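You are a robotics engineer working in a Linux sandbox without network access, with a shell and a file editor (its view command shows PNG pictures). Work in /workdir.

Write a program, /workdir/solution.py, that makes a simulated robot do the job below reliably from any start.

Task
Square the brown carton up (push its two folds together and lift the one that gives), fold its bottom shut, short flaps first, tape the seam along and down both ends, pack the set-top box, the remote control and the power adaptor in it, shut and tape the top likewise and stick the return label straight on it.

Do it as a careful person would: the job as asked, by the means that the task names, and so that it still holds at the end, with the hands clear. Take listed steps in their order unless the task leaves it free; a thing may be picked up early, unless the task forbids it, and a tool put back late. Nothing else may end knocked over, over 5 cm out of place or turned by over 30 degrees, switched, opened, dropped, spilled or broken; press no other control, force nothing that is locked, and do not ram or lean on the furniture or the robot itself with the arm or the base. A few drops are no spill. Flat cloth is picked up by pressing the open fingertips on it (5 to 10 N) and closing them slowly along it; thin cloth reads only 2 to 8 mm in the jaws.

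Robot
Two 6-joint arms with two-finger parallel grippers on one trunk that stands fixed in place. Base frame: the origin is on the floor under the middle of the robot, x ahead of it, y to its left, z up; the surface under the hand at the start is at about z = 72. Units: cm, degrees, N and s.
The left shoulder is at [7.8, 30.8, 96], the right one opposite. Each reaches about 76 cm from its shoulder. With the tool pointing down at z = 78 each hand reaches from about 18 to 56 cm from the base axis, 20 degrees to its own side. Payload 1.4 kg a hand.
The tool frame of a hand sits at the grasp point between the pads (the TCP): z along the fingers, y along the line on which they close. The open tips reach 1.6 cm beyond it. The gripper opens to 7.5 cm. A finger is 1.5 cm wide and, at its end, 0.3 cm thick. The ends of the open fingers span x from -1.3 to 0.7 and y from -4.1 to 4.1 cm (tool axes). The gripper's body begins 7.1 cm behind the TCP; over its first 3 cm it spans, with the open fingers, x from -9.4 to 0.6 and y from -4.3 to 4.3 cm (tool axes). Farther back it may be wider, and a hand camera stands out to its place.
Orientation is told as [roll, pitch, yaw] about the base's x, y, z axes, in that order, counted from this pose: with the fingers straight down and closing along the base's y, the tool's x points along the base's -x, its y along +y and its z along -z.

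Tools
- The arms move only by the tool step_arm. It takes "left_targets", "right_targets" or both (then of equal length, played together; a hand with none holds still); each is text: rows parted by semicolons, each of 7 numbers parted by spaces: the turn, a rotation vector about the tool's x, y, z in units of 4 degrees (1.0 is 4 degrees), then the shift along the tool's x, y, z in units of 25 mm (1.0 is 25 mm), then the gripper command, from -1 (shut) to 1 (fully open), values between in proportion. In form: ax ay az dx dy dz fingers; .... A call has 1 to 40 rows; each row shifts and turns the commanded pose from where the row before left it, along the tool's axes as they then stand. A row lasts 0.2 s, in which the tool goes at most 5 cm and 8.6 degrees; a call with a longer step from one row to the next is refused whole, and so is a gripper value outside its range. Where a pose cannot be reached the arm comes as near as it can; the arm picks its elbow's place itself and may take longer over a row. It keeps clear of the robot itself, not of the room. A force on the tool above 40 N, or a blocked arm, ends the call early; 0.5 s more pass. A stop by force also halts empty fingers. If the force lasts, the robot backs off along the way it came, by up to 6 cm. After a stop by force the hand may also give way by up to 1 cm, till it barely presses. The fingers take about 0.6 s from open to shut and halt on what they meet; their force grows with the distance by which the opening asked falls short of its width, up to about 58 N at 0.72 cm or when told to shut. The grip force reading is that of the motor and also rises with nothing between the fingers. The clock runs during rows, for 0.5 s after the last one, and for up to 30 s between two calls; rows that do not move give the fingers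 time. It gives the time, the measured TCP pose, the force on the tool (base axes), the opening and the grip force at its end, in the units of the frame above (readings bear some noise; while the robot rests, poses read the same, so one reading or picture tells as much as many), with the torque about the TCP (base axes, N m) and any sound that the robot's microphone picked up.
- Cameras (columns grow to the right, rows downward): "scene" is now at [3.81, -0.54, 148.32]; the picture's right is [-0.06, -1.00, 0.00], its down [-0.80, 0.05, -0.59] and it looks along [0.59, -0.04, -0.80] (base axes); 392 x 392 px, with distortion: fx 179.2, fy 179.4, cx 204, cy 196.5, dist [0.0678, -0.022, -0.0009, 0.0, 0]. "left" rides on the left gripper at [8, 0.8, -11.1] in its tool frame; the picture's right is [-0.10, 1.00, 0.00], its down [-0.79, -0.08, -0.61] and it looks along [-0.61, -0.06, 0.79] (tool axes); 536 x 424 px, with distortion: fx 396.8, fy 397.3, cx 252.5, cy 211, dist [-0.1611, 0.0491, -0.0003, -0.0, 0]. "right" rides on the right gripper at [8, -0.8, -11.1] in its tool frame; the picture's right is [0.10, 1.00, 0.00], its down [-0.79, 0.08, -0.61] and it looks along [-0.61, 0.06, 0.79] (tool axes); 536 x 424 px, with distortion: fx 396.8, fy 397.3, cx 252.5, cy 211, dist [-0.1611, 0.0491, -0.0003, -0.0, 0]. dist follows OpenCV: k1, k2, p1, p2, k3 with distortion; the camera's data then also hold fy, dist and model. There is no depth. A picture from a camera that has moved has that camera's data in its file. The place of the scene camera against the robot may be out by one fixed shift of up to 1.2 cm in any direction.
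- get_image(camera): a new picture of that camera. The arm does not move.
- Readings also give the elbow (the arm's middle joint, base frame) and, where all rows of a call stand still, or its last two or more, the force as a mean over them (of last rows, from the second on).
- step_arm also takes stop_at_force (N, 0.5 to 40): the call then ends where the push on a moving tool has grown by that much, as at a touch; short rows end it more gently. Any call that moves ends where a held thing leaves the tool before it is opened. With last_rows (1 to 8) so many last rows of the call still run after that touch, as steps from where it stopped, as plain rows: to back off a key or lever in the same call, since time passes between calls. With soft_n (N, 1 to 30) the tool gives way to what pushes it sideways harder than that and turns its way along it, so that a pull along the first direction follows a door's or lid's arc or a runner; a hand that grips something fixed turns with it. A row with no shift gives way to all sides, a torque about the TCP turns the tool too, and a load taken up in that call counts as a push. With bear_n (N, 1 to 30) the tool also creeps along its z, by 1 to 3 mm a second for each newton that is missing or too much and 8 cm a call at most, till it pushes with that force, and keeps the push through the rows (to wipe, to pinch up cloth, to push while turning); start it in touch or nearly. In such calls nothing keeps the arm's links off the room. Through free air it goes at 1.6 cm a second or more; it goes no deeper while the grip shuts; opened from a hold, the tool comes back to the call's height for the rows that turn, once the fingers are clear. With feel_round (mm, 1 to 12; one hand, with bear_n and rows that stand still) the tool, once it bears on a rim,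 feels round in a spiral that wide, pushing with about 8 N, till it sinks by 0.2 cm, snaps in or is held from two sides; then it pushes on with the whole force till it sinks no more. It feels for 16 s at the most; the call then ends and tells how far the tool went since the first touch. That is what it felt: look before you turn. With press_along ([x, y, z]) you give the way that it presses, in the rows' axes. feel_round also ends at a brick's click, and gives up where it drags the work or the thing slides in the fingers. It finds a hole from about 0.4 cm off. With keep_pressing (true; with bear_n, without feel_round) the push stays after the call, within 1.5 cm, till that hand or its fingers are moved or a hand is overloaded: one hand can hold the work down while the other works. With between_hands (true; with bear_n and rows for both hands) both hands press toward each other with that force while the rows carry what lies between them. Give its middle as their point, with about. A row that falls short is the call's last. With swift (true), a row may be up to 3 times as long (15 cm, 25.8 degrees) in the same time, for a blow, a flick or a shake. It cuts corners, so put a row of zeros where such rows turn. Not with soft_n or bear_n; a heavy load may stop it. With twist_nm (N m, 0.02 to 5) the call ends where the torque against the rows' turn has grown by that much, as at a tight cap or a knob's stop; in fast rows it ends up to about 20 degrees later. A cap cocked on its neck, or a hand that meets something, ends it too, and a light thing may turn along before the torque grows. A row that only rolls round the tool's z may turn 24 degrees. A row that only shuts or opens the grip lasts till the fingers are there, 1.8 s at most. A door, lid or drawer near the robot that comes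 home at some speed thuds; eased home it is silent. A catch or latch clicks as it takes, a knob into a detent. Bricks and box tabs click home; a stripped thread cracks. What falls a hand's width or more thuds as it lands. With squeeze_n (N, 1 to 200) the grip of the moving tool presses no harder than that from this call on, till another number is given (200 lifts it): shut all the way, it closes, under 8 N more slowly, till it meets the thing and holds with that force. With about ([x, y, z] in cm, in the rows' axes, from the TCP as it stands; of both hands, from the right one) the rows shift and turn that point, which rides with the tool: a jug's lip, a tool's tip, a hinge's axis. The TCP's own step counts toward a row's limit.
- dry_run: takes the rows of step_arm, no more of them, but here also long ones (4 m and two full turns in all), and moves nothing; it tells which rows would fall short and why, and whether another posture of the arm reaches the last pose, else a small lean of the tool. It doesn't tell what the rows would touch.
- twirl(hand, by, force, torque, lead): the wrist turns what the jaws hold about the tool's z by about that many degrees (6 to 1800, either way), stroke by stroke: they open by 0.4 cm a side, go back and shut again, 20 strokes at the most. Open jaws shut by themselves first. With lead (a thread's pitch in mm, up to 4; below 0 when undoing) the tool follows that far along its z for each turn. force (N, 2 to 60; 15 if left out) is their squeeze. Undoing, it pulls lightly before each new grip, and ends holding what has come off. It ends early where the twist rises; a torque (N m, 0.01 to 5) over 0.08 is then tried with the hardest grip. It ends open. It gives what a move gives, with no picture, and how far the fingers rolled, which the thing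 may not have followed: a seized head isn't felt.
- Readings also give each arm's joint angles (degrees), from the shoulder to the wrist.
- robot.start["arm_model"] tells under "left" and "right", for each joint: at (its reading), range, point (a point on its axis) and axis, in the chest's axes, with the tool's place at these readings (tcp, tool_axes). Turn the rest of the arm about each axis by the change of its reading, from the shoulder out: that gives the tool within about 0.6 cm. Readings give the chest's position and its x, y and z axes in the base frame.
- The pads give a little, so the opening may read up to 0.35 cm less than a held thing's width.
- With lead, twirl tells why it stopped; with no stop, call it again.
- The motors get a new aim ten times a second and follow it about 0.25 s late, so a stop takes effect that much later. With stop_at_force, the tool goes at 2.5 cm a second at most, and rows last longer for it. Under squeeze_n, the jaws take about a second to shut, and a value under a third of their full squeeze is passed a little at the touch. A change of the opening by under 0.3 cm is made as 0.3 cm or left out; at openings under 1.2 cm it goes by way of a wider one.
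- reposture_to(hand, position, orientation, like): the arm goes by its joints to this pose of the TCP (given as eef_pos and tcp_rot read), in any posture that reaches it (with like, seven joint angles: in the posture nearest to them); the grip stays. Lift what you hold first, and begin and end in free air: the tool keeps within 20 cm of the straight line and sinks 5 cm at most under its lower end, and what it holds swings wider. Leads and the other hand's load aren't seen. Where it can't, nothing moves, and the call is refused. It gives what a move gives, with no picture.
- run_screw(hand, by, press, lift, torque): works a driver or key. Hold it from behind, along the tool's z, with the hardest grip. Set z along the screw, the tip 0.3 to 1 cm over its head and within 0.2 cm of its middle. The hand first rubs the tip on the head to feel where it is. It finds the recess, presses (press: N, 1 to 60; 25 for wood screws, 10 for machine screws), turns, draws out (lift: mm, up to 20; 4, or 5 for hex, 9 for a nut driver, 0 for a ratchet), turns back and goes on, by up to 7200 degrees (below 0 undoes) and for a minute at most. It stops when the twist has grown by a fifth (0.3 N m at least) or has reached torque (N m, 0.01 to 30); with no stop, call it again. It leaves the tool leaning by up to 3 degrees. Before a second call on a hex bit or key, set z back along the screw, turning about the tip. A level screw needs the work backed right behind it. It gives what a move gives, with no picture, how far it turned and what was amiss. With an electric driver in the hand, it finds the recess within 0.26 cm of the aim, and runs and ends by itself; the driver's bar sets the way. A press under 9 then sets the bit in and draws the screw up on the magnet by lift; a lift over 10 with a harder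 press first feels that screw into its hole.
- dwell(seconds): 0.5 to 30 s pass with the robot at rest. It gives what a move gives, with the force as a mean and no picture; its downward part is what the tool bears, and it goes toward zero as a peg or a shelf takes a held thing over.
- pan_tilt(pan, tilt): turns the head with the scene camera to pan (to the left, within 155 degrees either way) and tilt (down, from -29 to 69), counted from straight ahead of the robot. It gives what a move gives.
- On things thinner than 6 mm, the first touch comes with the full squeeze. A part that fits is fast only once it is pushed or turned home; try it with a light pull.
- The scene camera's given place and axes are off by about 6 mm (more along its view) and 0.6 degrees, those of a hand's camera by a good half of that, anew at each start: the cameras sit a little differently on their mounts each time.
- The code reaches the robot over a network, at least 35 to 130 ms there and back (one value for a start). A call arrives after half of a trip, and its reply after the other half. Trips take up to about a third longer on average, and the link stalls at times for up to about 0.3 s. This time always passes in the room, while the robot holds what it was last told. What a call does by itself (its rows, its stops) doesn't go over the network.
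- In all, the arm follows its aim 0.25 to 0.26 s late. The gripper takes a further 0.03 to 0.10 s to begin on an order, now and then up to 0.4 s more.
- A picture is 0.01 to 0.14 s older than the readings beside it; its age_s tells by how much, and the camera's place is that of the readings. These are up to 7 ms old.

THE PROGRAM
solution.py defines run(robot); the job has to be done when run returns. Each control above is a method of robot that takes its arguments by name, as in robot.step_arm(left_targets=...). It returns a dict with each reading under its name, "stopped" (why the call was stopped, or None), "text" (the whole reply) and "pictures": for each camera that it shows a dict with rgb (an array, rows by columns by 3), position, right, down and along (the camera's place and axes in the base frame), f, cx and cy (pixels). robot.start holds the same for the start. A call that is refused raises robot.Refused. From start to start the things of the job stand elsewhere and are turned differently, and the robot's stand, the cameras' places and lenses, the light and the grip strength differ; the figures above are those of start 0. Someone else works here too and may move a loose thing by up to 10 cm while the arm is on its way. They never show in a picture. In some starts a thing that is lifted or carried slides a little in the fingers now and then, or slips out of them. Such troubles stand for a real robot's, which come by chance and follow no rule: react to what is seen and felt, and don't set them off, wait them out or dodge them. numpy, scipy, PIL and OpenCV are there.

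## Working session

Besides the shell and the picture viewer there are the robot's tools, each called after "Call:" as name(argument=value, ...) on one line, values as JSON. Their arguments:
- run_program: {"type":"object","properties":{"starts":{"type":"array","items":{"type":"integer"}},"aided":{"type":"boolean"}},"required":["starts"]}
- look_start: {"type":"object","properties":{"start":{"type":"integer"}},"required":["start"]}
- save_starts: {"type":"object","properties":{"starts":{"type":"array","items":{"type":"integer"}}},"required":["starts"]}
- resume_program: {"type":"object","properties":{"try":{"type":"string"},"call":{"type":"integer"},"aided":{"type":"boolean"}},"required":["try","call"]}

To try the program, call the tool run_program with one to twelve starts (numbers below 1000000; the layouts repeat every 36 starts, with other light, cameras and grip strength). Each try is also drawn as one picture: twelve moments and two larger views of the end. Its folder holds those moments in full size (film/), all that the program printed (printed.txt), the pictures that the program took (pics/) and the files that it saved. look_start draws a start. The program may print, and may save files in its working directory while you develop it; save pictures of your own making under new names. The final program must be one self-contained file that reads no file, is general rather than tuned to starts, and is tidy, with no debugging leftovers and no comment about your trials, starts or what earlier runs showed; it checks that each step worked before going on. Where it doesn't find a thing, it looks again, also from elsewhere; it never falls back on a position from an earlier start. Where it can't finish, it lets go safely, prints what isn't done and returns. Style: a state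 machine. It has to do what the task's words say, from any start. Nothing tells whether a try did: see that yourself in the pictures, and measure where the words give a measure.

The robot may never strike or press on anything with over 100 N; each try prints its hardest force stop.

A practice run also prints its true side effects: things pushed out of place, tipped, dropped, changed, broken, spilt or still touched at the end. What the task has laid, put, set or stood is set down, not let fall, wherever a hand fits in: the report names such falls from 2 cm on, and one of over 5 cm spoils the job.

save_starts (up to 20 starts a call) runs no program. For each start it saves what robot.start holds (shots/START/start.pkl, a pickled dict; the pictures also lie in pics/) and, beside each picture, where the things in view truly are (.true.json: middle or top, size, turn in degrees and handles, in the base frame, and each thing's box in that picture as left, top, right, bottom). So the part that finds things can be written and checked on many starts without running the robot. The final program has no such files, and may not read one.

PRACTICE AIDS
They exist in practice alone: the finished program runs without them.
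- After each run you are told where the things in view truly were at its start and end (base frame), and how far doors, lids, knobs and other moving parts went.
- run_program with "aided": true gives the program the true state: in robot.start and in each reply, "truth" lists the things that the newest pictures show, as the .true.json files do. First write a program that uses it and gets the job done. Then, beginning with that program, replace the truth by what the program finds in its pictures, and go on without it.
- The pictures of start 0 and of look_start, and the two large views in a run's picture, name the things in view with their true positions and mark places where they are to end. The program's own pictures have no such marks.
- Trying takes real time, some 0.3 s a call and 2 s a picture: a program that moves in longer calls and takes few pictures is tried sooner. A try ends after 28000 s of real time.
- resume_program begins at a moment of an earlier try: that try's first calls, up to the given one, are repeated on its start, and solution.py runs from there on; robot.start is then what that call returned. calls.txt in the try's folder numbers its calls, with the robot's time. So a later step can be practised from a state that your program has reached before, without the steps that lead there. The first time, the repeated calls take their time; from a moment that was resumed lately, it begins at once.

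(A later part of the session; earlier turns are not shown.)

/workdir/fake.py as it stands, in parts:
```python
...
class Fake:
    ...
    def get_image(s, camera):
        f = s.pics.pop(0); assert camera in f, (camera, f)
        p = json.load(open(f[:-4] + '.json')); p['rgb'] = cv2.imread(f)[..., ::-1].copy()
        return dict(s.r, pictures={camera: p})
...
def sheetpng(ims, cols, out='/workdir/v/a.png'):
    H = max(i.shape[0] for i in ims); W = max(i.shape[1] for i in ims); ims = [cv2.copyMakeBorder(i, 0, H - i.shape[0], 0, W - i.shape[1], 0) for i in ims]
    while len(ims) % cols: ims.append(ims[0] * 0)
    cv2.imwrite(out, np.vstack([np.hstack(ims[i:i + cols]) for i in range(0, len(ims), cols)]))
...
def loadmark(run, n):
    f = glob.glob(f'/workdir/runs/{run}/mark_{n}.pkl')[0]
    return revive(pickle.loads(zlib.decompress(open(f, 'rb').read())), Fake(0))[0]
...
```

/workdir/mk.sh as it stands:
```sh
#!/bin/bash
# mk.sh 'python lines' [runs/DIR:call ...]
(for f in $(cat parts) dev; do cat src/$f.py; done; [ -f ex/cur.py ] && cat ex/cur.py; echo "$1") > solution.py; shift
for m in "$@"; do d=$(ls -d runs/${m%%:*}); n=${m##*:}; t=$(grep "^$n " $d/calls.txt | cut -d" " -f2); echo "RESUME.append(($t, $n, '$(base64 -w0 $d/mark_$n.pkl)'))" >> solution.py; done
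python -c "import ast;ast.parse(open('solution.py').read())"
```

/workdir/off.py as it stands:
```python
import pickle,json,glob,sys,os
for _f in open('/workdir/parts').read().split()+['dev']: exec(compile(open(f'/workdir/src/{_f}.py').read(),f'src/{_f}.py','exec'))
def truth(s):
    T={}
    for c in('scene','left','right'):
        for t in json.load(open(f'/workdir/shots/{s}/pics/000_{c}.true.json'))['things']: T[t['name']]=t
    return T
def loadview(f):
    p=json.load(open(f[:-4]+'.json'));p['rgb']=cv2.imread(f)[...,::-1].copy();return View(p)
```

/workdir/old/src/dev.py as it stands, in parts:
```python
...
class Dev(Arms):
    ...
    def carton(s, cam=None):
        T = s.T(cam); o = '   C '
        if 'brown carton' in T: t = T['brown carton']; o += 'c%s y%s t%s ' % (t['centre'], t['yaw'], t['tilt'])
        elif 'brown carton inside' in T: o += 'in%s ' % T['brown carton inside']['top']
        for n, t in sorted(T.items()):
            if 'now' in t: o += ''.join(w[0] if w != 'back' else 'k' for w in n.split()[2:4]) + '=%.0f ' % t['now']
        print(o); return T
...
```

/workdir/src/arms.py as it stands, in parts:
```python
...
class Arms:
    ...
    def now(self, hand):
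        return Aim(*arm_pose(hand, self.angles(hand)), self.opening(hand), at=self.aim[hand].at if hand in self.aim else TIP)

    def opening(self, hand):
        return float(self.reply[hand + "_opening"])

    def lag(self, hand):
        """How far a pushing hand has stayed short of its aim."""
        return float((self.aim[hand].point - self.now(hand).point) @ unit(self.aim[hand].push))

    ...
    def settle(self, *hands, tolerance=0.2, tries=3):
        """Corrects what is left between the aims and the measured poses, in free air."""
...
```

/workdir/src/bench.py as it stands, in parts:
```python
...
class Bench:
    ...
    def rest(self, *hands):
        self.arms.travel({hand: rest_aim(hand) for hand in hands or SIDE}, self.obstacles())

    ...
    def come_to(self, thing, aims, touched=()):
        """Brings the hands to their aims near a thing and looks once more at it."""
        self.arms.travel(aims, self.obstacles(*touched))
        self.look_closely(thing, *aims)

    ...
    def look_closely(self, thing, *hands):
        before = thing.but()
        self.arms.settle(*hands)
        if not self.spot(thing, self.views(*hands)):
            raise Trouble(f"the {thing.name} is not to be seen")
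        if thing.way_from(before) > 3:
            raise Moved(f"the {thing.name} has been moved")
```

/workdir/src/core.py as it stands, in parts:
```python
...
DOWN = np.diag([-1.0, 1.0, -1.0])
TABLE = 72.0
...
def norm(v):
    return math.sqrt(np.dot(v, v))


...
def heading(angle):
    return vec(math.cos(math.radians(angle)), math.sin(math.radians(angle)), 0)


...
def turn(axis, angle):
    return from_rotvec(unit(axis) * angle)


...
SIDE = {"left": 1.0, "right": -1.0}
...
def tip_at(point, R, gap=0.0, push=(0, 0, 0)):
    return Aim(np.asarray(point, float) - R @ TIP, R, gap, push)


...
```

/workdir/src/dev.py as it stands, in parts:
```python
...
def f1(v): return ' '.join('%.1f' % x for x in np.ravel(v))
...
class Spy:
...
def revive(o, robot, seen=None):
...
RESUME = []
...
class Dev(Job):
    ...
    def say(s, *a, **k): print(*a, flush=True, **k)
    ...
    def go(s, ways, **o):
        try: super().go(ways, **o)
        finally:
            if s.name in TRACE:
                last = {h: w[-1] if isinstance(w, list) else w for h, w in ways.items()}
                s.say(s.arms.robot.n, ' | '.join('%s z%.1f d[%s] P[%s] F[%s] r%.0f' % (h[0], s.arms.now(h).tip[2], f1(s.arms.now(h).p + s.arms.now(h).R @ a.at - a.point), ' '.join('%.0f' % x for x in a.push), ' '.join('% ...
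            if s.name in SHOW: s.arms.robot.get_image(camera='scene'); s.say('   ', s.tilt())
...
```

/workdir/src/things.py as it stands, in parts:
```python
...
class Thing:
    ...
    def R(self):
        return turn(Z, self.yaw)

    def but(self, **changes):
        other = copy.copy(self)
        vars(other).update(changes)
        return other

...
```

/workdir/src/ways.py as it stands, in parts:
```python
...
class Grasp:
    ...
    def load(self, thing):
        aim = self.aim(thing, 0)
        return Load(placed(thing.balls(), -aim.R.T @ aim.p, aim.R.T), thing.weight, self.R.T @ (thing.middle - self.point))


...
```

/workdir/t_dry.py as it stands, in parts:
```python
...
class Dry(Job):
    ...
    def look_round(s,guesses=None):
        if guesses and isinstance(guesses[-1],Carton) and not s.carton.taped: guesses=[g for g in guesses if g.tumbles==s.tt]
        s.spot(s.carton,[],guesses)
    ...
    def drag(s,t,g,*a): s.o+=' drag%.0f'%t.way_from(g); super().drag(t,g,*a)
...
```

```bash
cd /workdir && python - <<'E'
import json,glob,pickle
for f in sorted(glob.glob('shots/3/pics/*.true.json'))+sorted(glob.glob('shots/3/*.true.json')):
    T=json.load(open(f)); T=T if isinstance(T,list) else T.get('things',T)
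    for t in T:
        if 'wall' in t['name'] or t['name']=='brown carton' or 'front bottom' in t['name'] or 'left bottom' in t['name']: print({k:v for k,v in t.items() if k not in('box',)})
    print()
    break
from fake import *
for n in (40,64,75,77): j=loadmark('081_start2',n); print(n,f1(j.items[2].at[:2]),'%.0f'%j.items[2].yaw, f1(j.carton.at[:2]))
fs=sorted(glob.glob('runs/081_start2/pics/*scene.png')); print([f[-13:-10] for f in fs])
sheetpng([cv2.resize(cv2.imread(f)[110:230,70:250],None,fx=1.5,fy=1.5) for f in fs[1:]],5)
E
```

```text
{'name': 'brown carton', 'centre': [49.0, -8.7, 72.2], 'size': [22.0, 9.6, 0.4], 'yaw': -90.0, 'tilt': 0, 'foot_top_z': [72.0, 72.3]}
{'name': 'brown carton left bottom flap', 'centre': [40.8, -5.2, 72.8], 'handles': [[37.8, -7.6, 72.9]], 'moves': 'turns', 'axis': [0.0, -1.0, 0.03], 'pivot': [44.6, -5.2, 72.8], 'now': 0.0, 'shut_open': [90.0, 0.0]}
{'name': 'brown carton front bottom flap', 'centre': [40.4, -8.7, 72.2], 'handles': [[37.4, -5.1, 72.2]], 'moves': 'turns', 'axis': [0.0, 1.0, 0.0], 'pivot': [44.2, -8.7, 72.2], 'now': 0.0, 'shut_open': [90.0, 0.0]}
{'name': 'brown carton left wall', 'centre': [49.0, -5.2, 72.8], 'moves': 'turns', 'axis': [-1.0, 0.0, 0.0], 'pivot': [49.0, -12.7, 72.9], 'now': 2.0, 'shut_open': [90.0, 0.0]}
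{'name': 'brown carton back wall', 'centre': [49.0, -23.7, 73.1], 'moves': 'turns', 'axis': [-1.0, 0.0, 0.0], 'pivot': [49.0, -34.7, 72.9], 'now': 178.0, 'shut_open': [90.0, 0.0]}

40 37.1 5.2 165 38.9 -21.9
64 37.1 5.2 165 38.9 -22.1
75 37.1 5.2 165 43.0 -26.0
77 37.1 5.2 165 41.8 -24.9
['000', '003', '004', '046', '047', '048', '054', '058', '077', '082', '091', '096']
```

View /workdir/v/a.png

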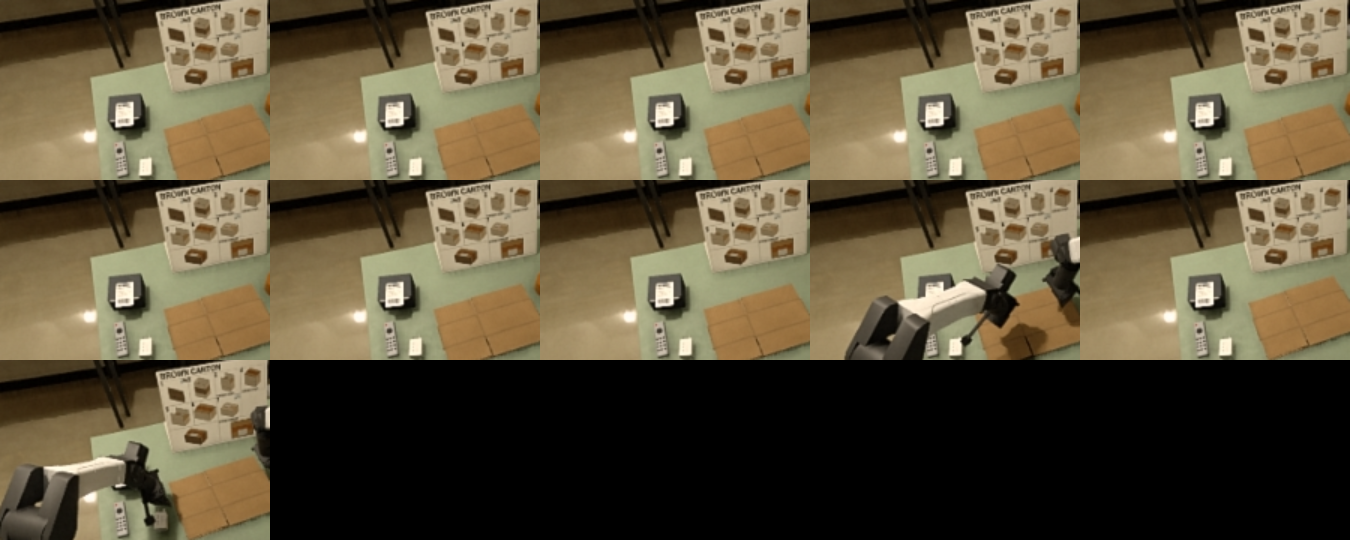

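```bash
cd /workdir && cat > ex/sq.py <<'E'
def _sq(s):
    arms, flat = s.arms, s.carton
    home = flat.but(at=flat.at + 3 * heading(flat.yaw)); first = True
    for ll, gap, rl, rz in VARIANTS:
        raised = dict.fromkeys(SIDE, 0.0)
        def aim(hand, off=0.0, up=0.0, push=0.0, lf=0.0):
            along = heading(flat.yaw); lean = ll if hand == 'left' else rl; g = gap * (hand == 'left')
            tip = flat.at + TABLE * Z + (raised[hand] + up + (0.3 if hand == 'left' else 0.1 + lf)) * Z - SIDE[hand] * ((18.8 if hand == 'left' or rl < 0 else 19) + off) * along
            f = push * along * SIDE[hand] + ((-0.2 * push - 2 * (push > 0)) * Z if hand == 'left' else push * (lf + 0.5) / 37 * Z + 0.5 * (lf > 0) * Z)
            return tip_at(tip + g / 2 * (math.sin(math.radians(lean)) * Z - math.cos(math.radians(lean)) * along), turn(Z, flat.yaw + 90) @ turn(X, -lean) @ DOWN, g, push=f)
        both = lambda **k: {h: aim(h, **k) for h in SIDE}
        if first or norm(flat.at - home.at) > 3.5:
            if not first: s.rest(); s.look_round(); s.drag(flat, home.but(at=home.at + 3 * heading(flat.yaw)), {'left': -11 * X, 'right': 11 * X}, 6); s.rest(); s.look_round()
            s.come_to(flat, both(off=1.3, up=5)); first = False
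        else: s.go(both(off=1.3, up=5)); s.look_closely(flat, *SIDE)
        along = heading(flat.yaw); off = 1.2
        s.go(both(off=off, up=2), speed=2); arms.settle(*SIDE)
        s.go({h: a.but(push=-2.5 * Z) for h, a in both(off=off, up=-0.3).items()}, speed=0.7, hold=1)
        for h, a in both().items(): raised[h] = float(np.clip(arms.now(h).tip[2] - a.tip[2], -0.8, 0.8)) + rz * (h == 'right')
        flat.at = flat.at - off * along
        s.go({'right': aim('right', off, 0.3)}, speed=0.7); s.go({'right': aim('right', off)}, speed=0.7); arms.settle('right', tolerance=0.1)
        s.go({'right': aim('right')}, speed=0.7)
        s.go(both(push=3), hold=1); out = ['z%.2f' % (arms.now('right').tip[2] - raised['right'] + rz - 72.1)]
        for push in (10, 14, 18, 22, 26):
            s.go(both(push=push), hold=1)
            if arms.lag('left') + arms.lag('right') < -3: out.append('slip'); break
            s.go(both(push=push, lf=2.5), speed=0.7, hold=1); arms.robot.get_image(camera='scene'); T = arms.robot.T
            w = 180 - T['brown carton back wall']['now'] if 'brown carton back wall' in T else T['brown carton left wall']['now']
            out.append('%.0f/%.0f:%.0f' % (norm(arms.reply['left_force']), -arms.reply['right_force'][1], w))
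            if w > 3 or arms.lag('left') + arms.lag('right') < -3: break
            s.go(both(push=8), speed=0.7)
        s.say(ll, '%.2f' % arms.opening('left'), rl, rz, ' '.join(out), 'raised', f1(list(raised.values())))
        s.go(both(push=3), speed=0.7); s.go(both(off=0.3), speed=0.7); s.go(both(off=0.6, up=2))
Dev.square = _sq; _sq.__name__ = 'square'
E
cp ex/sq.py ex/cur.py && ./mk.sh "STOP_AT='tumble'; VARIANTS=[(30,0,20,0.1),(38,0,20,0.1),(30,0.5,20,0.1),(30,1.0,20,0.1),(30,1.3,20,0.1),(30,0,-15,0.6),(30,0,-15,0.85),(30,0,-15,1.05),(30,0.5,-15,0.85),(15,0,20,0.1),(30,0,0,0.1),(30,0,35,0.1)]" 081_start3:80
```

```text
(no output)
```

Call:
resume_program(try="081_start3", call=80, aided=true)

```text
start 3: the program ran to its end; ended at 254 s after 104 calls; force stops 1, the hardest at 40 N; side effects: none; picture: runs/088_start3/film.png
truly, at the start (base frame, cm): brown carton middle [49.0, -8.7, 72.2], turned -90.0 degrees; set-top box middle [41.5, 9.3, 73.4], turned -4.0 degrees; brown carton inside top [44.8, -8.7, 79.8], turned -90.0 degrees; remote control middle [44.9, 19.2, 73.0], turned -18.0 degrees; power adaptor middle [53.1, 9.0, 73.5], turned -86.0 degrees; return label middle [63.8, 12.8, 79.5], turned -90.0 degrees; brown carton left bottom flap middle [40.8, -5.2, 72.8], turned to 0.0 degrees (shut 90.0, open 0.0); brown carton front bottom flap middle [40.4, -8.7, 72.2], turned to 0.0 degrees (shut 90.0, open 0.0); brown carton back bottom flap middle [40.4, -23.7, 73.1], turned to 0.0 degrees (shut 90.0, open 0.0); brown carton left wall middle [49.0, -5.2, 72.8], turned to 2.0 degrees (shut 90.0, open 0.0); brown carton back wall middle [49.0, -23.7, 73.1], turned to 178.0 degrees (shut 90.0, open 0.0); brown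 carton left top flap middle [57.2, -5.2, 72.8], turned to 0.0 degrees (shut 90.0, open 0.0); brown carton front top flap middle [57.6, -8.7, 72.2], turned to 0.0 degrees (shut 90.0, open 0.0); brown carton back top flap middle [57.6, -23.7, 73.1], turned to 0.0 degrees (shut 90.0, open 0.0)
truly, at the end (base frame, cm): brown carton middle [46.7, -16.5, 72.2], turned -96.0 degrees; set-top box middle [41.5, 9.3, 73.4], turned -4.0 degrees; brown carton inside top [42.5, -16.1, 79.8], turned -96.0 degrees; remote control middle [44.9, 19.2, 73.0], turned -18.0 degrees; power adaptor middle [53.1, 9.0, 73.5], turned -86.0 degrees; blue tape gun middle [39.1, -53.4, 74.9], turned 12.0 degrees; brown carton left wall middle [47.0, -13.0, 72.8], turned to 2.0 degrees (shut 90.0, open 0.0); brown carton back wall middle [45.2, -31.4, 73.1], turned to 178.0 degrees (shut 90.0, open 0.0); brown carton left bottom flap middle [38.8, -12.2, 72.8], turned to 0.0 degrees (shut 90.0, open 0.0); brown carton left top flap middle [55.2, -13.9, 72.8], turned to 0.0 degrees (shut 90.0, open 0.0); brown carton back bottom flap middle [36.6, -30.6, 73.1], turned to 0.0 degrees (shut 90.0, open 0.0); brown carton back top flap middle [53.8, -32.3, 73.1], turned to 0.0 degrees (shut 90.0, open 0.0); brown carton front bottom flap middle [38.1, -15.7, 72.2], turned to 0.1 degrees (shut 90.0, open 0.0); brown carton front top flap middle [55.3, -17.4, 72.2], turned to 0.1 degrees (shut 90.0, open 0.0); label feeder middle [67.1, 12.8, 75.7], turned -90.0 degrees; carton leaflet middle [86.9, -19.2, 85.3], turned -90.0 degrees
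truly, parts that move: brown carton left bottom flap turns from 90 (shut) to 0 (open) degrees: 0 at the start, 0 to 0 on the way, 0 at the end; brown carton front bottom flap turns from 90 (shut) to 0 (open) degrees: 0 at the start, 0 to 0.1 on the way, 0.1 at the end; brown carton back bottom flap turns from 90 (shut) to 0 (open) degrees: 0 at the start, 0 to 0 on the way, 0 at the end; brown carton left wall turns from 90 (shut) to 0 (open) degrees: 2 at the start, 2 to 2 on the way, 2 at the end; brown carton back wall turns from 90 (shut) to 0 (open) degrees: 178 at the start, 178 to 178 on the way, 178 at the end; brown carton left top flap turns from 90 (shut) to 0 (open) degrees: 0 at the start, 0 to 0 on the way, 0 at the end; brown carton front top flap turns from 90 (shut) to 0 (open) degrees: 0 at the start, 0 to 0.1 on the way, 0.1 at the end; brown carton back top flap turns from 90 (shut) to 0 (open) degrees: 0 at the start, 0 to 0 on the way, 0 at the end
30 0.00 20 0.1 z0.10 15/9:2 17/14:2 23/17:2 24/20:2 28/23:2 raised -0.5 0.1
38 0.00 20 0.1 z0.05 12/10:2 14/13:2 17/16:2 24/20:2 24/24:2 raised -0.4 0.1
STOP 184 row 5 (left hand): force at 40 N
square: an arm was stopped
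gave up
80 square: flat e[0.1 -0.3 0.4] w2
Not done: square the carton up, shut and tape its bottom, pack the set-top box, pack the remote control, pack the power adaptor, shut and tape its top, stick the label on, put the tape gun back
```

```bash
cd /workdir && sed -i 's/(10, 14, 18, 22, 26)/(9, 13, 17, 21)/' ex/sq.py && cp ex/sq.py ex/cur.py && ./mk.sh "STOP_AT='tumble'; VARIANTS=[(30,0.85,20,0.1),(30,1.0,20,0.1),(30,1.25,20,0.1),(30,1.6,20,0.1),(30,0,-15,0.6),(30,0,-15,0.85),(30,0,-15,1.05),(30,1.0,-15,0.85),(15,0,20,0.1),(30,0,0,0.1),(30,1.0,0,0.1),(30,1.0,35,0.1)]" 081_start3:80
```

```text
(no output)
```

Call:
resume_program(try="081_start3", call=80, aided=true)

```text
start 3: the program ran to its end; ended at 405 s after 237 calls; force stops 0; side effects: none; picture: runs/089_start3/film.png
truly, at the start (base frame, cm): brown carton middle [49.0, -8.7, 72.2], turned -90.0 degrees; set-top box middle [41.5, 9.3, 73.4], turned -4.0 degrees; brown carton inside top [44.8, -8.7, 79.8], turned -90.0 degrees; remote control middle [44.9, 19.2, 73.0], turned -18.0 degrees; power adaptor middle [53.1, 9.0, 73.5], turned -86.0 degrees; return label middle [63.8, 12.8, 79.5], turned -90.0 degrees; brown carton left bottom flap middle [40.8, -5.2, 72.8], turned to 0.0 degrees (shut 90.0, open 0.0); brown carton front bottom flap middle [40.4, -8.7, 72.2], turned to 0.0 degrees (shut 90.0, open 0.0); brown carton back bottom flap middle [40.4, -23.7, 73.1], turned to 0.0 degrees (shut 90.0, open 0.0); brown carton left wall middle [49.0, -5.2, 72.8], turned to 2.0 degrees (shut 90.0, open 0.0); brown carton back wall middle [49.0, -23.7, 73.1], turned to 178.0 degrees (shut 90.0, open 0.0); brown carton left top flap middle [57.2, -5.2, 72.8], turned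 to 0.0 degrees (shut 90.0, open 0.0); brown carton front top flap middle [57.6, -8.7, 72.2], turned to 0.0 degrees (shut 90.0, open 0.0); brown carton back top flap middle [57.6, -23.7, 73.1], turned to 0.0 degrees (shut 90.0, open 0.0)
truly, at the end (base frame, cm): brown carton middle [45.6, -21.1, 72.2], turned -93.0 degrees; set-top box middle [41.5, 9.3, 73.4], turned -4.0 degrees; brown carton inside top [41.4, -20.9, 79.8], turned -93.0 degrees; remote control middle [44.9, 19.2, 73.0], turned -18.0 degrees; power adaptor middle [53.1, 9.0, 73.5], turned -86.0 degrees; brown carton right wall middle [44.6, -39.6, 72.4], turned to 2.0 degrees (shut 90.0, open 0.0); brown carton back wall middle [44.8, -36.1, 73.1], turned to 178.0 degrees (shut 90.0, open 0.0); brown carton right bottom flap middle [36.4, -39.1, 72.4], turned to 0.1 degrees (shut 90.0, open 0.0); blue tape gun middle [38.1, -55.5, 74.9], turned 6.0 degrees; brown carton back bottom flap middle [36.2, -35.6, 73.1], turned to 0.0 degrees (shut 90.0, open 0.0); brown carton back top flap middle [53.4, -36.5, 73.1], turned to 0.0 degrees (shut 90.0, open 0.0); brown carton left wall middle [45.7, -17.6, 72.8], turned to 2.0 degrees (shut 90.0, open 0.0); brown carton left top flap middle [54.0, -18.0, 72.8], turned to 0.0 degrees (shut 90.0, open 0.0); brown carton left bottom flap middle [37.5, -17.2, 72.8], turned to 0.0 degrees (shut 90.0, open 0.0); brown carton front top flap middle [54.2, -21.5, 72.2], turned to 0.2 degrees (shut 90.0, open 0.0); brown carton front bottom flap middle [36.9, -20.6, 72.2], turned to 0.1 degrees (shut 90.0, open 0.0)
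truly, parts that move: brown carton left bottom flap turns from 90 (shut) to 0 (open) degrees: 0 at the start, 0 to 0 on the way, 0 at the end; brown carton front bottom flap turns from 90 (shut) to 0 (open) degrees: 0 at the start, 0 to 0.1 on the way, 0.1 at the end; brown carton back bottom flap turns from 90 (shut) to 0 (open) degrees: 0 at the start, 0 to 0 on the way, 0 at the end; brown carton left wall turns from 90 (shut) to 0 (open) degrees: 2 at the start, 2 to 2 on the way, 2 at the end; brown carton back wall turns from 90 (shut) to 0 (open) degrees: 178 at the start, 178 to 178 on the way, 178 at the end; brown carton left top flap turns from 90 (shut) to 0 (open) degrees: 0 at the start, 0 to 0 on the way, 0 at the end; brown carton front top flap turns from 90 (shut) to 0 (open) degrees: 0 at the start, 0 to 0.2 on the way, 0.2 at the end; brown carton back top flap turns from 90 (shut) to 0 (open) degrees: 0 at the start, 0 to 0 on the way, 0 at the end
30 0.77 20 0.1 z0.09 13/9:2 16/12:2 18/16:2 22/20:2 raised -0.4 0.1
30 1.08 20 0.1 z0.14 12/8:2 13/11:2 17/15:2 23/18:2 raised -0.4 0.1
30 1.34 20 0.1 z0.07 8/7:2 12/11:2 15/14:2 18/18:2 raised -0.3 0.2
30 1.63 20 0.1 z0.02 9/8:2 12/11:2 16/14:2 19/18:2 raised -0.4 0.1
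30 0.00 -15 0.6 z0.53 8/7:2 14/11:2 17/15:2 20/20:2 raised -0.3 0.6
30 0.00 -15 0.85 z1.21 8/-1:2 raised -0.4 0.8
square: the carton has been moved
gave up
80 square: flat e[0.2 0.0 0.2] w2
Not done: square the carton up, shut and tape its bottom, pack the set-top box, pack the remote control, pack the power adaptor, shut and tape its top, stick the label on, put the tape gun back
```

```bash
cd /workdir && cat > ex/cur.py <<'E'
def run(robot):
    spy = Spy(robot); t, n, blob = RESUME[0]
    job, name = revive(pickle.loads(zlib.decompress(base64.b64decode(blob))), spy); A = job.arms; A.reply = robot.start
    for h in SIDE: a = A.now(h); print(h, f1(a.tip), f1(a.R[:, 2] * 10), robot.start[h + '_force'])
    for c in ('left', 'right', 'scene'):
        spy.get_image(camera=c)
        for k, t in spy.T.items():
            if k in ('brown carton', 'brown carton left wall', 'brown carton back wall', 'brown carton right wall') and c != 'left': print(k[13:], t['centre'], t.get('now'), t.get('tilt'), t.get('pivot'))
E
./mk.sh "" 081_start0:67
```

```text
(no output)
```

Call:
resume_program(try="081_start0", call=79, aided=true)

```text
start 0: the program ran to its end; ended at 104 s after 3 calls; force stops 0; side effects: rt carton is still touched; rt carton left is still touched; rt carton back is still touched; picture: runs/090_start0/film.png
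truly, at the start (base frame, cm): brown carton middle [39.0, -19.2, 72.2], turned -83.0 degrees; set-top box middle [38.2, 1.4, 73.4], turned -180.0 degrees; brown carton inside top [34.8, -19.7, 79.8], turned -83.0 degrees; remote control middle [46.2, 11.0, 73.0], turned 36.0 degrees; power adaptor middle [52.3, -1.2, 73.5], turned 46.0 degrees; return label middle [67.7, 4.7, 79.5], turned -96.0 degrees; brown carton left bottom flap middle [30.4, -16.7, 72.8], turned to 0.0 degrees (shut 90.0, open 0.0); brown carton left wall middle [38.6, -15.8, 72.8], turned to 2.0 degrees (shut 90.0, open 0.0); brown carton front bottom flap middle [30.4, -20.2, 72.2], turned to 0.0 degrees (shut 90.0, open 0.0); brown carton left top flap middle [46.8, -14.8, 72.8], turned to 0.0 degrees (shut 90.0, open 0.0); brown carton back bottom flap middle [32.1, -35.1, 73.1], turned to 0.0 degrees (shut 90.0, open 0.0); brown carton front top flap middle [47.6, -18.3, 72.2], turned to 0.0 degrees (shut 90.0, open 0.0); brown carton back wall middle [40.7, -34.1, 73.1], turned to 178.0 degrees (shut 90.0, open 0.0); brown carton back top flap middle [49.3, -33.2, 73.1], turned to 0.0 degrees (shut 90.0, open 0.0); blue tape gun middle [52.7, -55.8, 74.9], turned 0.0 degrees
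truly, at the end (base frame, cm): brown carton middle [38.9, -19.2, 72.6], turned -84.0 degrees; set-top box middle [38.2, 1.4, 73.4], turned -180.0 degrees; brown carton inside top [34.7, -19.4, 80.3], turned -84.0 degrees; remote control middle [46.2, 11.0, 73.0], turned 36.0 degrees; power adaptor middle [52.3, -1.2, 73.5], turned 46.0 degrees; return label middle [67.7, 4.7, 79.5], turned -96.0 degrees; brown carton left wall middle [38.6, -15.7, 73.1], turned to 2.0 degrees (shut 90.0, open 0.0); brown carton back wall middle [40.6, -34.1, 74.1], turned to 178.0 degrees (shut 90.0, open 0.0); brown carton left bottom flap middle [30.4, -16.6, 73.1], turned to 0.0 degrees (shut 90.0, open 0.0); brown carton left top flap middle [46.7, -14.8, 73.1], turned to 0.0 degrees (shut 90.0, open 0.0); brown carton back bottom flap middle [32.0, -35.0, 74.1], turned to 0.0 degrees (shut 90.0, open 0.0); brown carton back top flap middle [49.1, -33.1, 74.1], turned to 0.0 degrees (shut 90.0, open 0.0); brown carton front bottom flap middle [30.4, -20.1, 72.6], turned to 0.0 degrees (shut 90.0, open 0.0); blue tape gun middle [47.6, -64.1, 74.9], turned 15.0 degrees; label feeder middle [71.0, 4.3, 75.7], turned -96.0 degrees; carton leaflet middle [83.4, -35.1, 85.3], turned -91.0 degrees
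truly, parts that move: brown carton left bottom flap turns from 90 (shut) to 0 (open) degrees: 0 at the start, 0 to 0 on the way, 0 at the end; brown carton left wall turns from 90 (shut) to 0 (open) degrees: 2 at the start, 2 to 2 on the way, 2 at the end; brown carton front bottom flap turns from 90 (shut) to 0 (open) degrees: 0 at the start, 0 to 0 on the way, 0 at the end; brown carton left top flap turns from 90 (shut) to 0 (open) degrees: 0 at the start, 0 to 0 on the way, 0 at the end; brown carton back bottom flap turns from 90 (shut) to 0 (open) degrees: 0 at the start, 0 to 0 on the way, 0 at the end; brown carton front top flap turns from 90 (shut) to 0 (open) degrees: 0 at the start, 0 to 0 on the way, 0 at the end; brown carton back wall turns from 90 (shut) to 0 (open) degrees: 178 at the start, 178 to 178 on the way, 178 at the end; brown carton back top flap turns from 90 (shut) to 0 (open) degrees: 0 at the start, 0 to 0 on the way, 0 at the end
left 36.7 -9.6 72.4 2.3 -4.8 -8.5 [-3.0, 17.8, 2.4]
right 39.4 -46.8 73.8 0.2 -3.4 -9.4 [2.0, -15.0, -0.8]
 [38.9, -19.2, 72.6] None 2 None
left wall [38.6, -15.7, 73.1] 2.0 None [39.4, -23.1, 73.5]
back wall [40.6, -34.1, 74.1] 178.0 None [41.8, -45.0, 74.4]
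 [38.9, -19.2, 72.6] None 2 None
left wall [38.6, -15.7, 73.1] 2.0 None [39.4, -23.1, 73.5]
back wall [40.6, -34.1, 74.1] 178.0 None [41.8, -45.0, 74.4]
```

```bash
cd /workdir && python - <<'E'
from fake import *
fs=[sorted(glob.glob('runs/090_start0/pics/*%s.png'%h))[-1] for h in SIDE]
sheetpng([cv2.resize(cv2.imread(f)[::-1,::-1][170:350,170:400],None,fx=3,fy=3,interpolation=cv2.INTER_CUBIC).astype(float).__pow__(0.7).__mul__(5.6).clip(0,255).astype(np.uint8) for f in fs],2)
E
```

```text
(no output)
```

View /workdir/v/a.png

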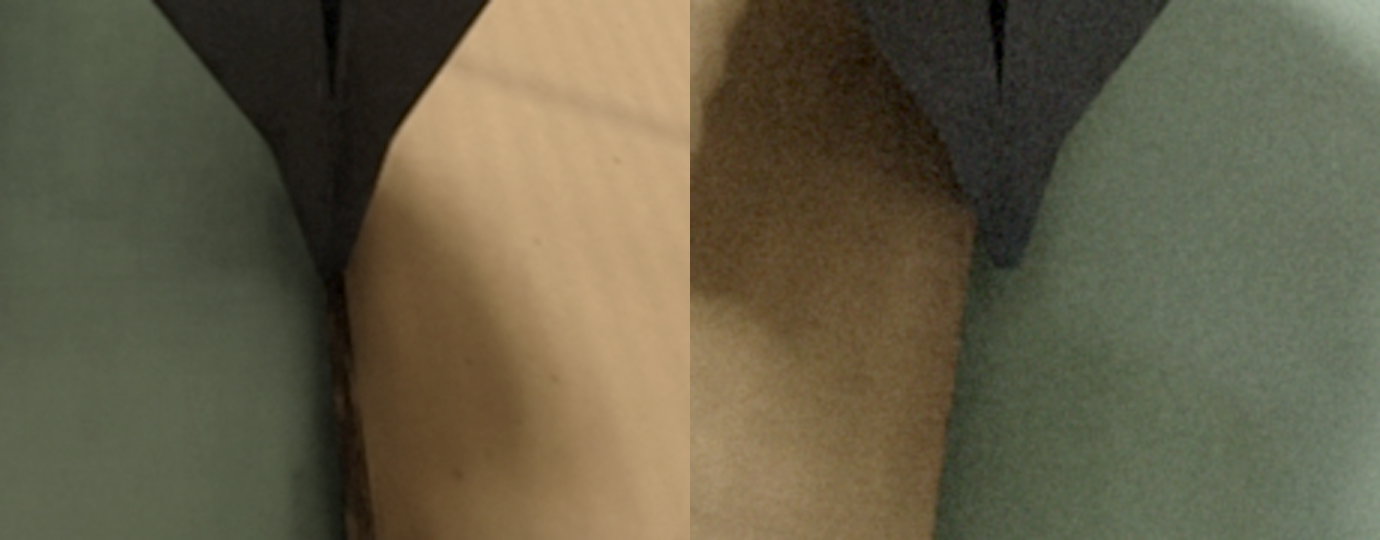

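```bash
cd /workdir; ls; wc -l src/*.py; cat ex/sq.py; cat mk.sh
```

```text
cal.py
cal2.py
cal3.py
cal4.py
clr.py
conv.py
crop.py
ed.py
ex
fake.py
g1.py
id.py
kfit.py
kin0.py
last.sh
last2.py
lay.py
lay2.py
layouts.pkl
mk.sh
mont.py
off.py
old
parts
pics
r1.py
r2.py
runs
s1.py
s2.py
s3.py
short.py
shots
solution.py
src
start0
summ.py
t_dry.py
t_find.py
t_ik.py
t_lab.py
t_plan.py
t_spot.py
t_way.py
tab.py
tipcrop.py
v
   156 src/arms.py
   121 src/bench.py
   129 src/body.py
   208 src/cam.py
   238 src/core.py
   110 src/dev.py
   117 src/eyes.py
   352 src/job.py
   185 src/moves.py
   177 src/plans.py
   313 src/things.py
   181 src/ways.py
  2287 total
def _sq(s):
    arms, flat = s.arms, s.carton
    home = flat.but(at=flat.at + 3 * heading(flat.yaw)); first = True
    for ll, gap, rl, rz in VARIANTS:
        raised = dict.fromkeys(SIDE, 0.0)
        def aim(hand, off=0.0, up=0.0, push=0.0, lf=0.0):
            along = heading(flat.yaw); lean = ll if hand == 'left' else rl; g = gap * (hand == 'left')
            tip = flat.at + TABLE * Z + (raised[hand] + up + (0.3 if hand == 'left' else 0.1 + lf)) * Z - SIDE[hand] * ((18.8 if hand == 'left' or rl < 0 else 19) + off) * along
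            f = push * along * SIDE[hand] + ((-0.2 * push - 2 * (push > 0)) * Z if hand == 'left' else push * (lf + 0.5) / 37 * Z + 0.5 * (lf > 0) * Z)
            return tip_at(tip + g / 2 * (math.sin(math.radians(lean)) * Z - math.cos(math.radians(lean)) * along), turn(Z, flat.yaw + 90) @ turn(X, -lean) @ DOWN, g, push=f)
        both = lambda **k: {h: aim(h, **k) for h in SIDE}
        if first or norm(flat.at - home.at) > 3.5:
            if not first: s.rest(); s.look_round(); s.drag(flat, home.but(at=home.at + 3 * heading(flat.yaw)), {'left': -11 * X, 'right': 11 * X}, 6); s.rest(); s.look_round()
            s.come_to(flat, both(off=1.3, up=5)); first = False
        else: s.go(both(off=1.3, up=5)); s.look_closely(flat, *SIDE)
        along = heading(flat.yaw); off = 1.2
        s.go(both(off=off, up=2), speed=2); arms.settle(*SIDE)
        s.go({h: a.but(push=-2.5 * Z) for h, a in both(off=off, up=-0.3).items()}, speed=0.7, hold=1)
        for h, a in both().items(): raised[h] = float(np.clip(arms.now(h).tip[2] - a.tip[2], -0.8, 0.8)) + rz * (h == 'right')
        flat.at = flat.at - off * along
        s.go({'right': aim('right', off, 0.3)}, speed=0.7); s.go({'right': aim('right', off)}, speed=0.7); arms.settle('right', tolerance=0.1)
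        s.go({'right': aim('right')}, speed=0.7)
        s.go(both(push=3), hold=1); out = ['z%.2f' % (arms.now('right').tip[2] - raised['right'] + rz - 72.1)]
        for push in (9, 13, 17, 21):
            s.go(both(push=push), hold=1)
            if arms.lag('left') + arms.lag('right') < -3: out.append('slip'); break
            s.go(both(push=push, lf=2.5), speed=0.7, hold=1); arms.robot.get_image(camera='scene'); T = arms.robot.T
            w = 180 - T['brown carton back wall']['now'] if 'brown carton back wall' in T else T['brown carton left wall']['now']
            out.append('%.0f/%.0f:%.0f' % (norm(arms.reply['left_force']), -arms.reply['right_force'][1], w))
            if w > 3 or arms.lag('left') + arms.lag('right') < -3: break
            s.go(both(push=8), speed=0.7)
        s.say(ll, '%.2f' % arms.opening('left'), rl, rz, ' '.join(out), 'raised', f1(list(raised.values())))
        s.go(both(push=3), speed=0.7); s.go(both(off=0.3), speed=0.7); s.go(both(off=0.6, up=2))
Dev.square = _sq; _sq.__name__ = 'square'
#!/bin/bash
# mk.sh 'python lines' [runs/DIR:call ...]
(for f in $(cat parts) dev; do cat src/$f.py; done; [ -f ex/cur.py ] && cat ex/cur.py; echo "$1") > solution.py; shift
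for m in "$@"; do d=$(ls -d runs/${m%%:*}); n=${m##*:}; t=$(grep "^$n " $d/calls.txt | cut -d" " -f2); echo "RESUME.append(($t, $n, '$(base64 -w0 $d/mark_$n.pkl)'))" >> solution.py; done
python -c "import ast;ast.parse(open('solution.py').read())"
```

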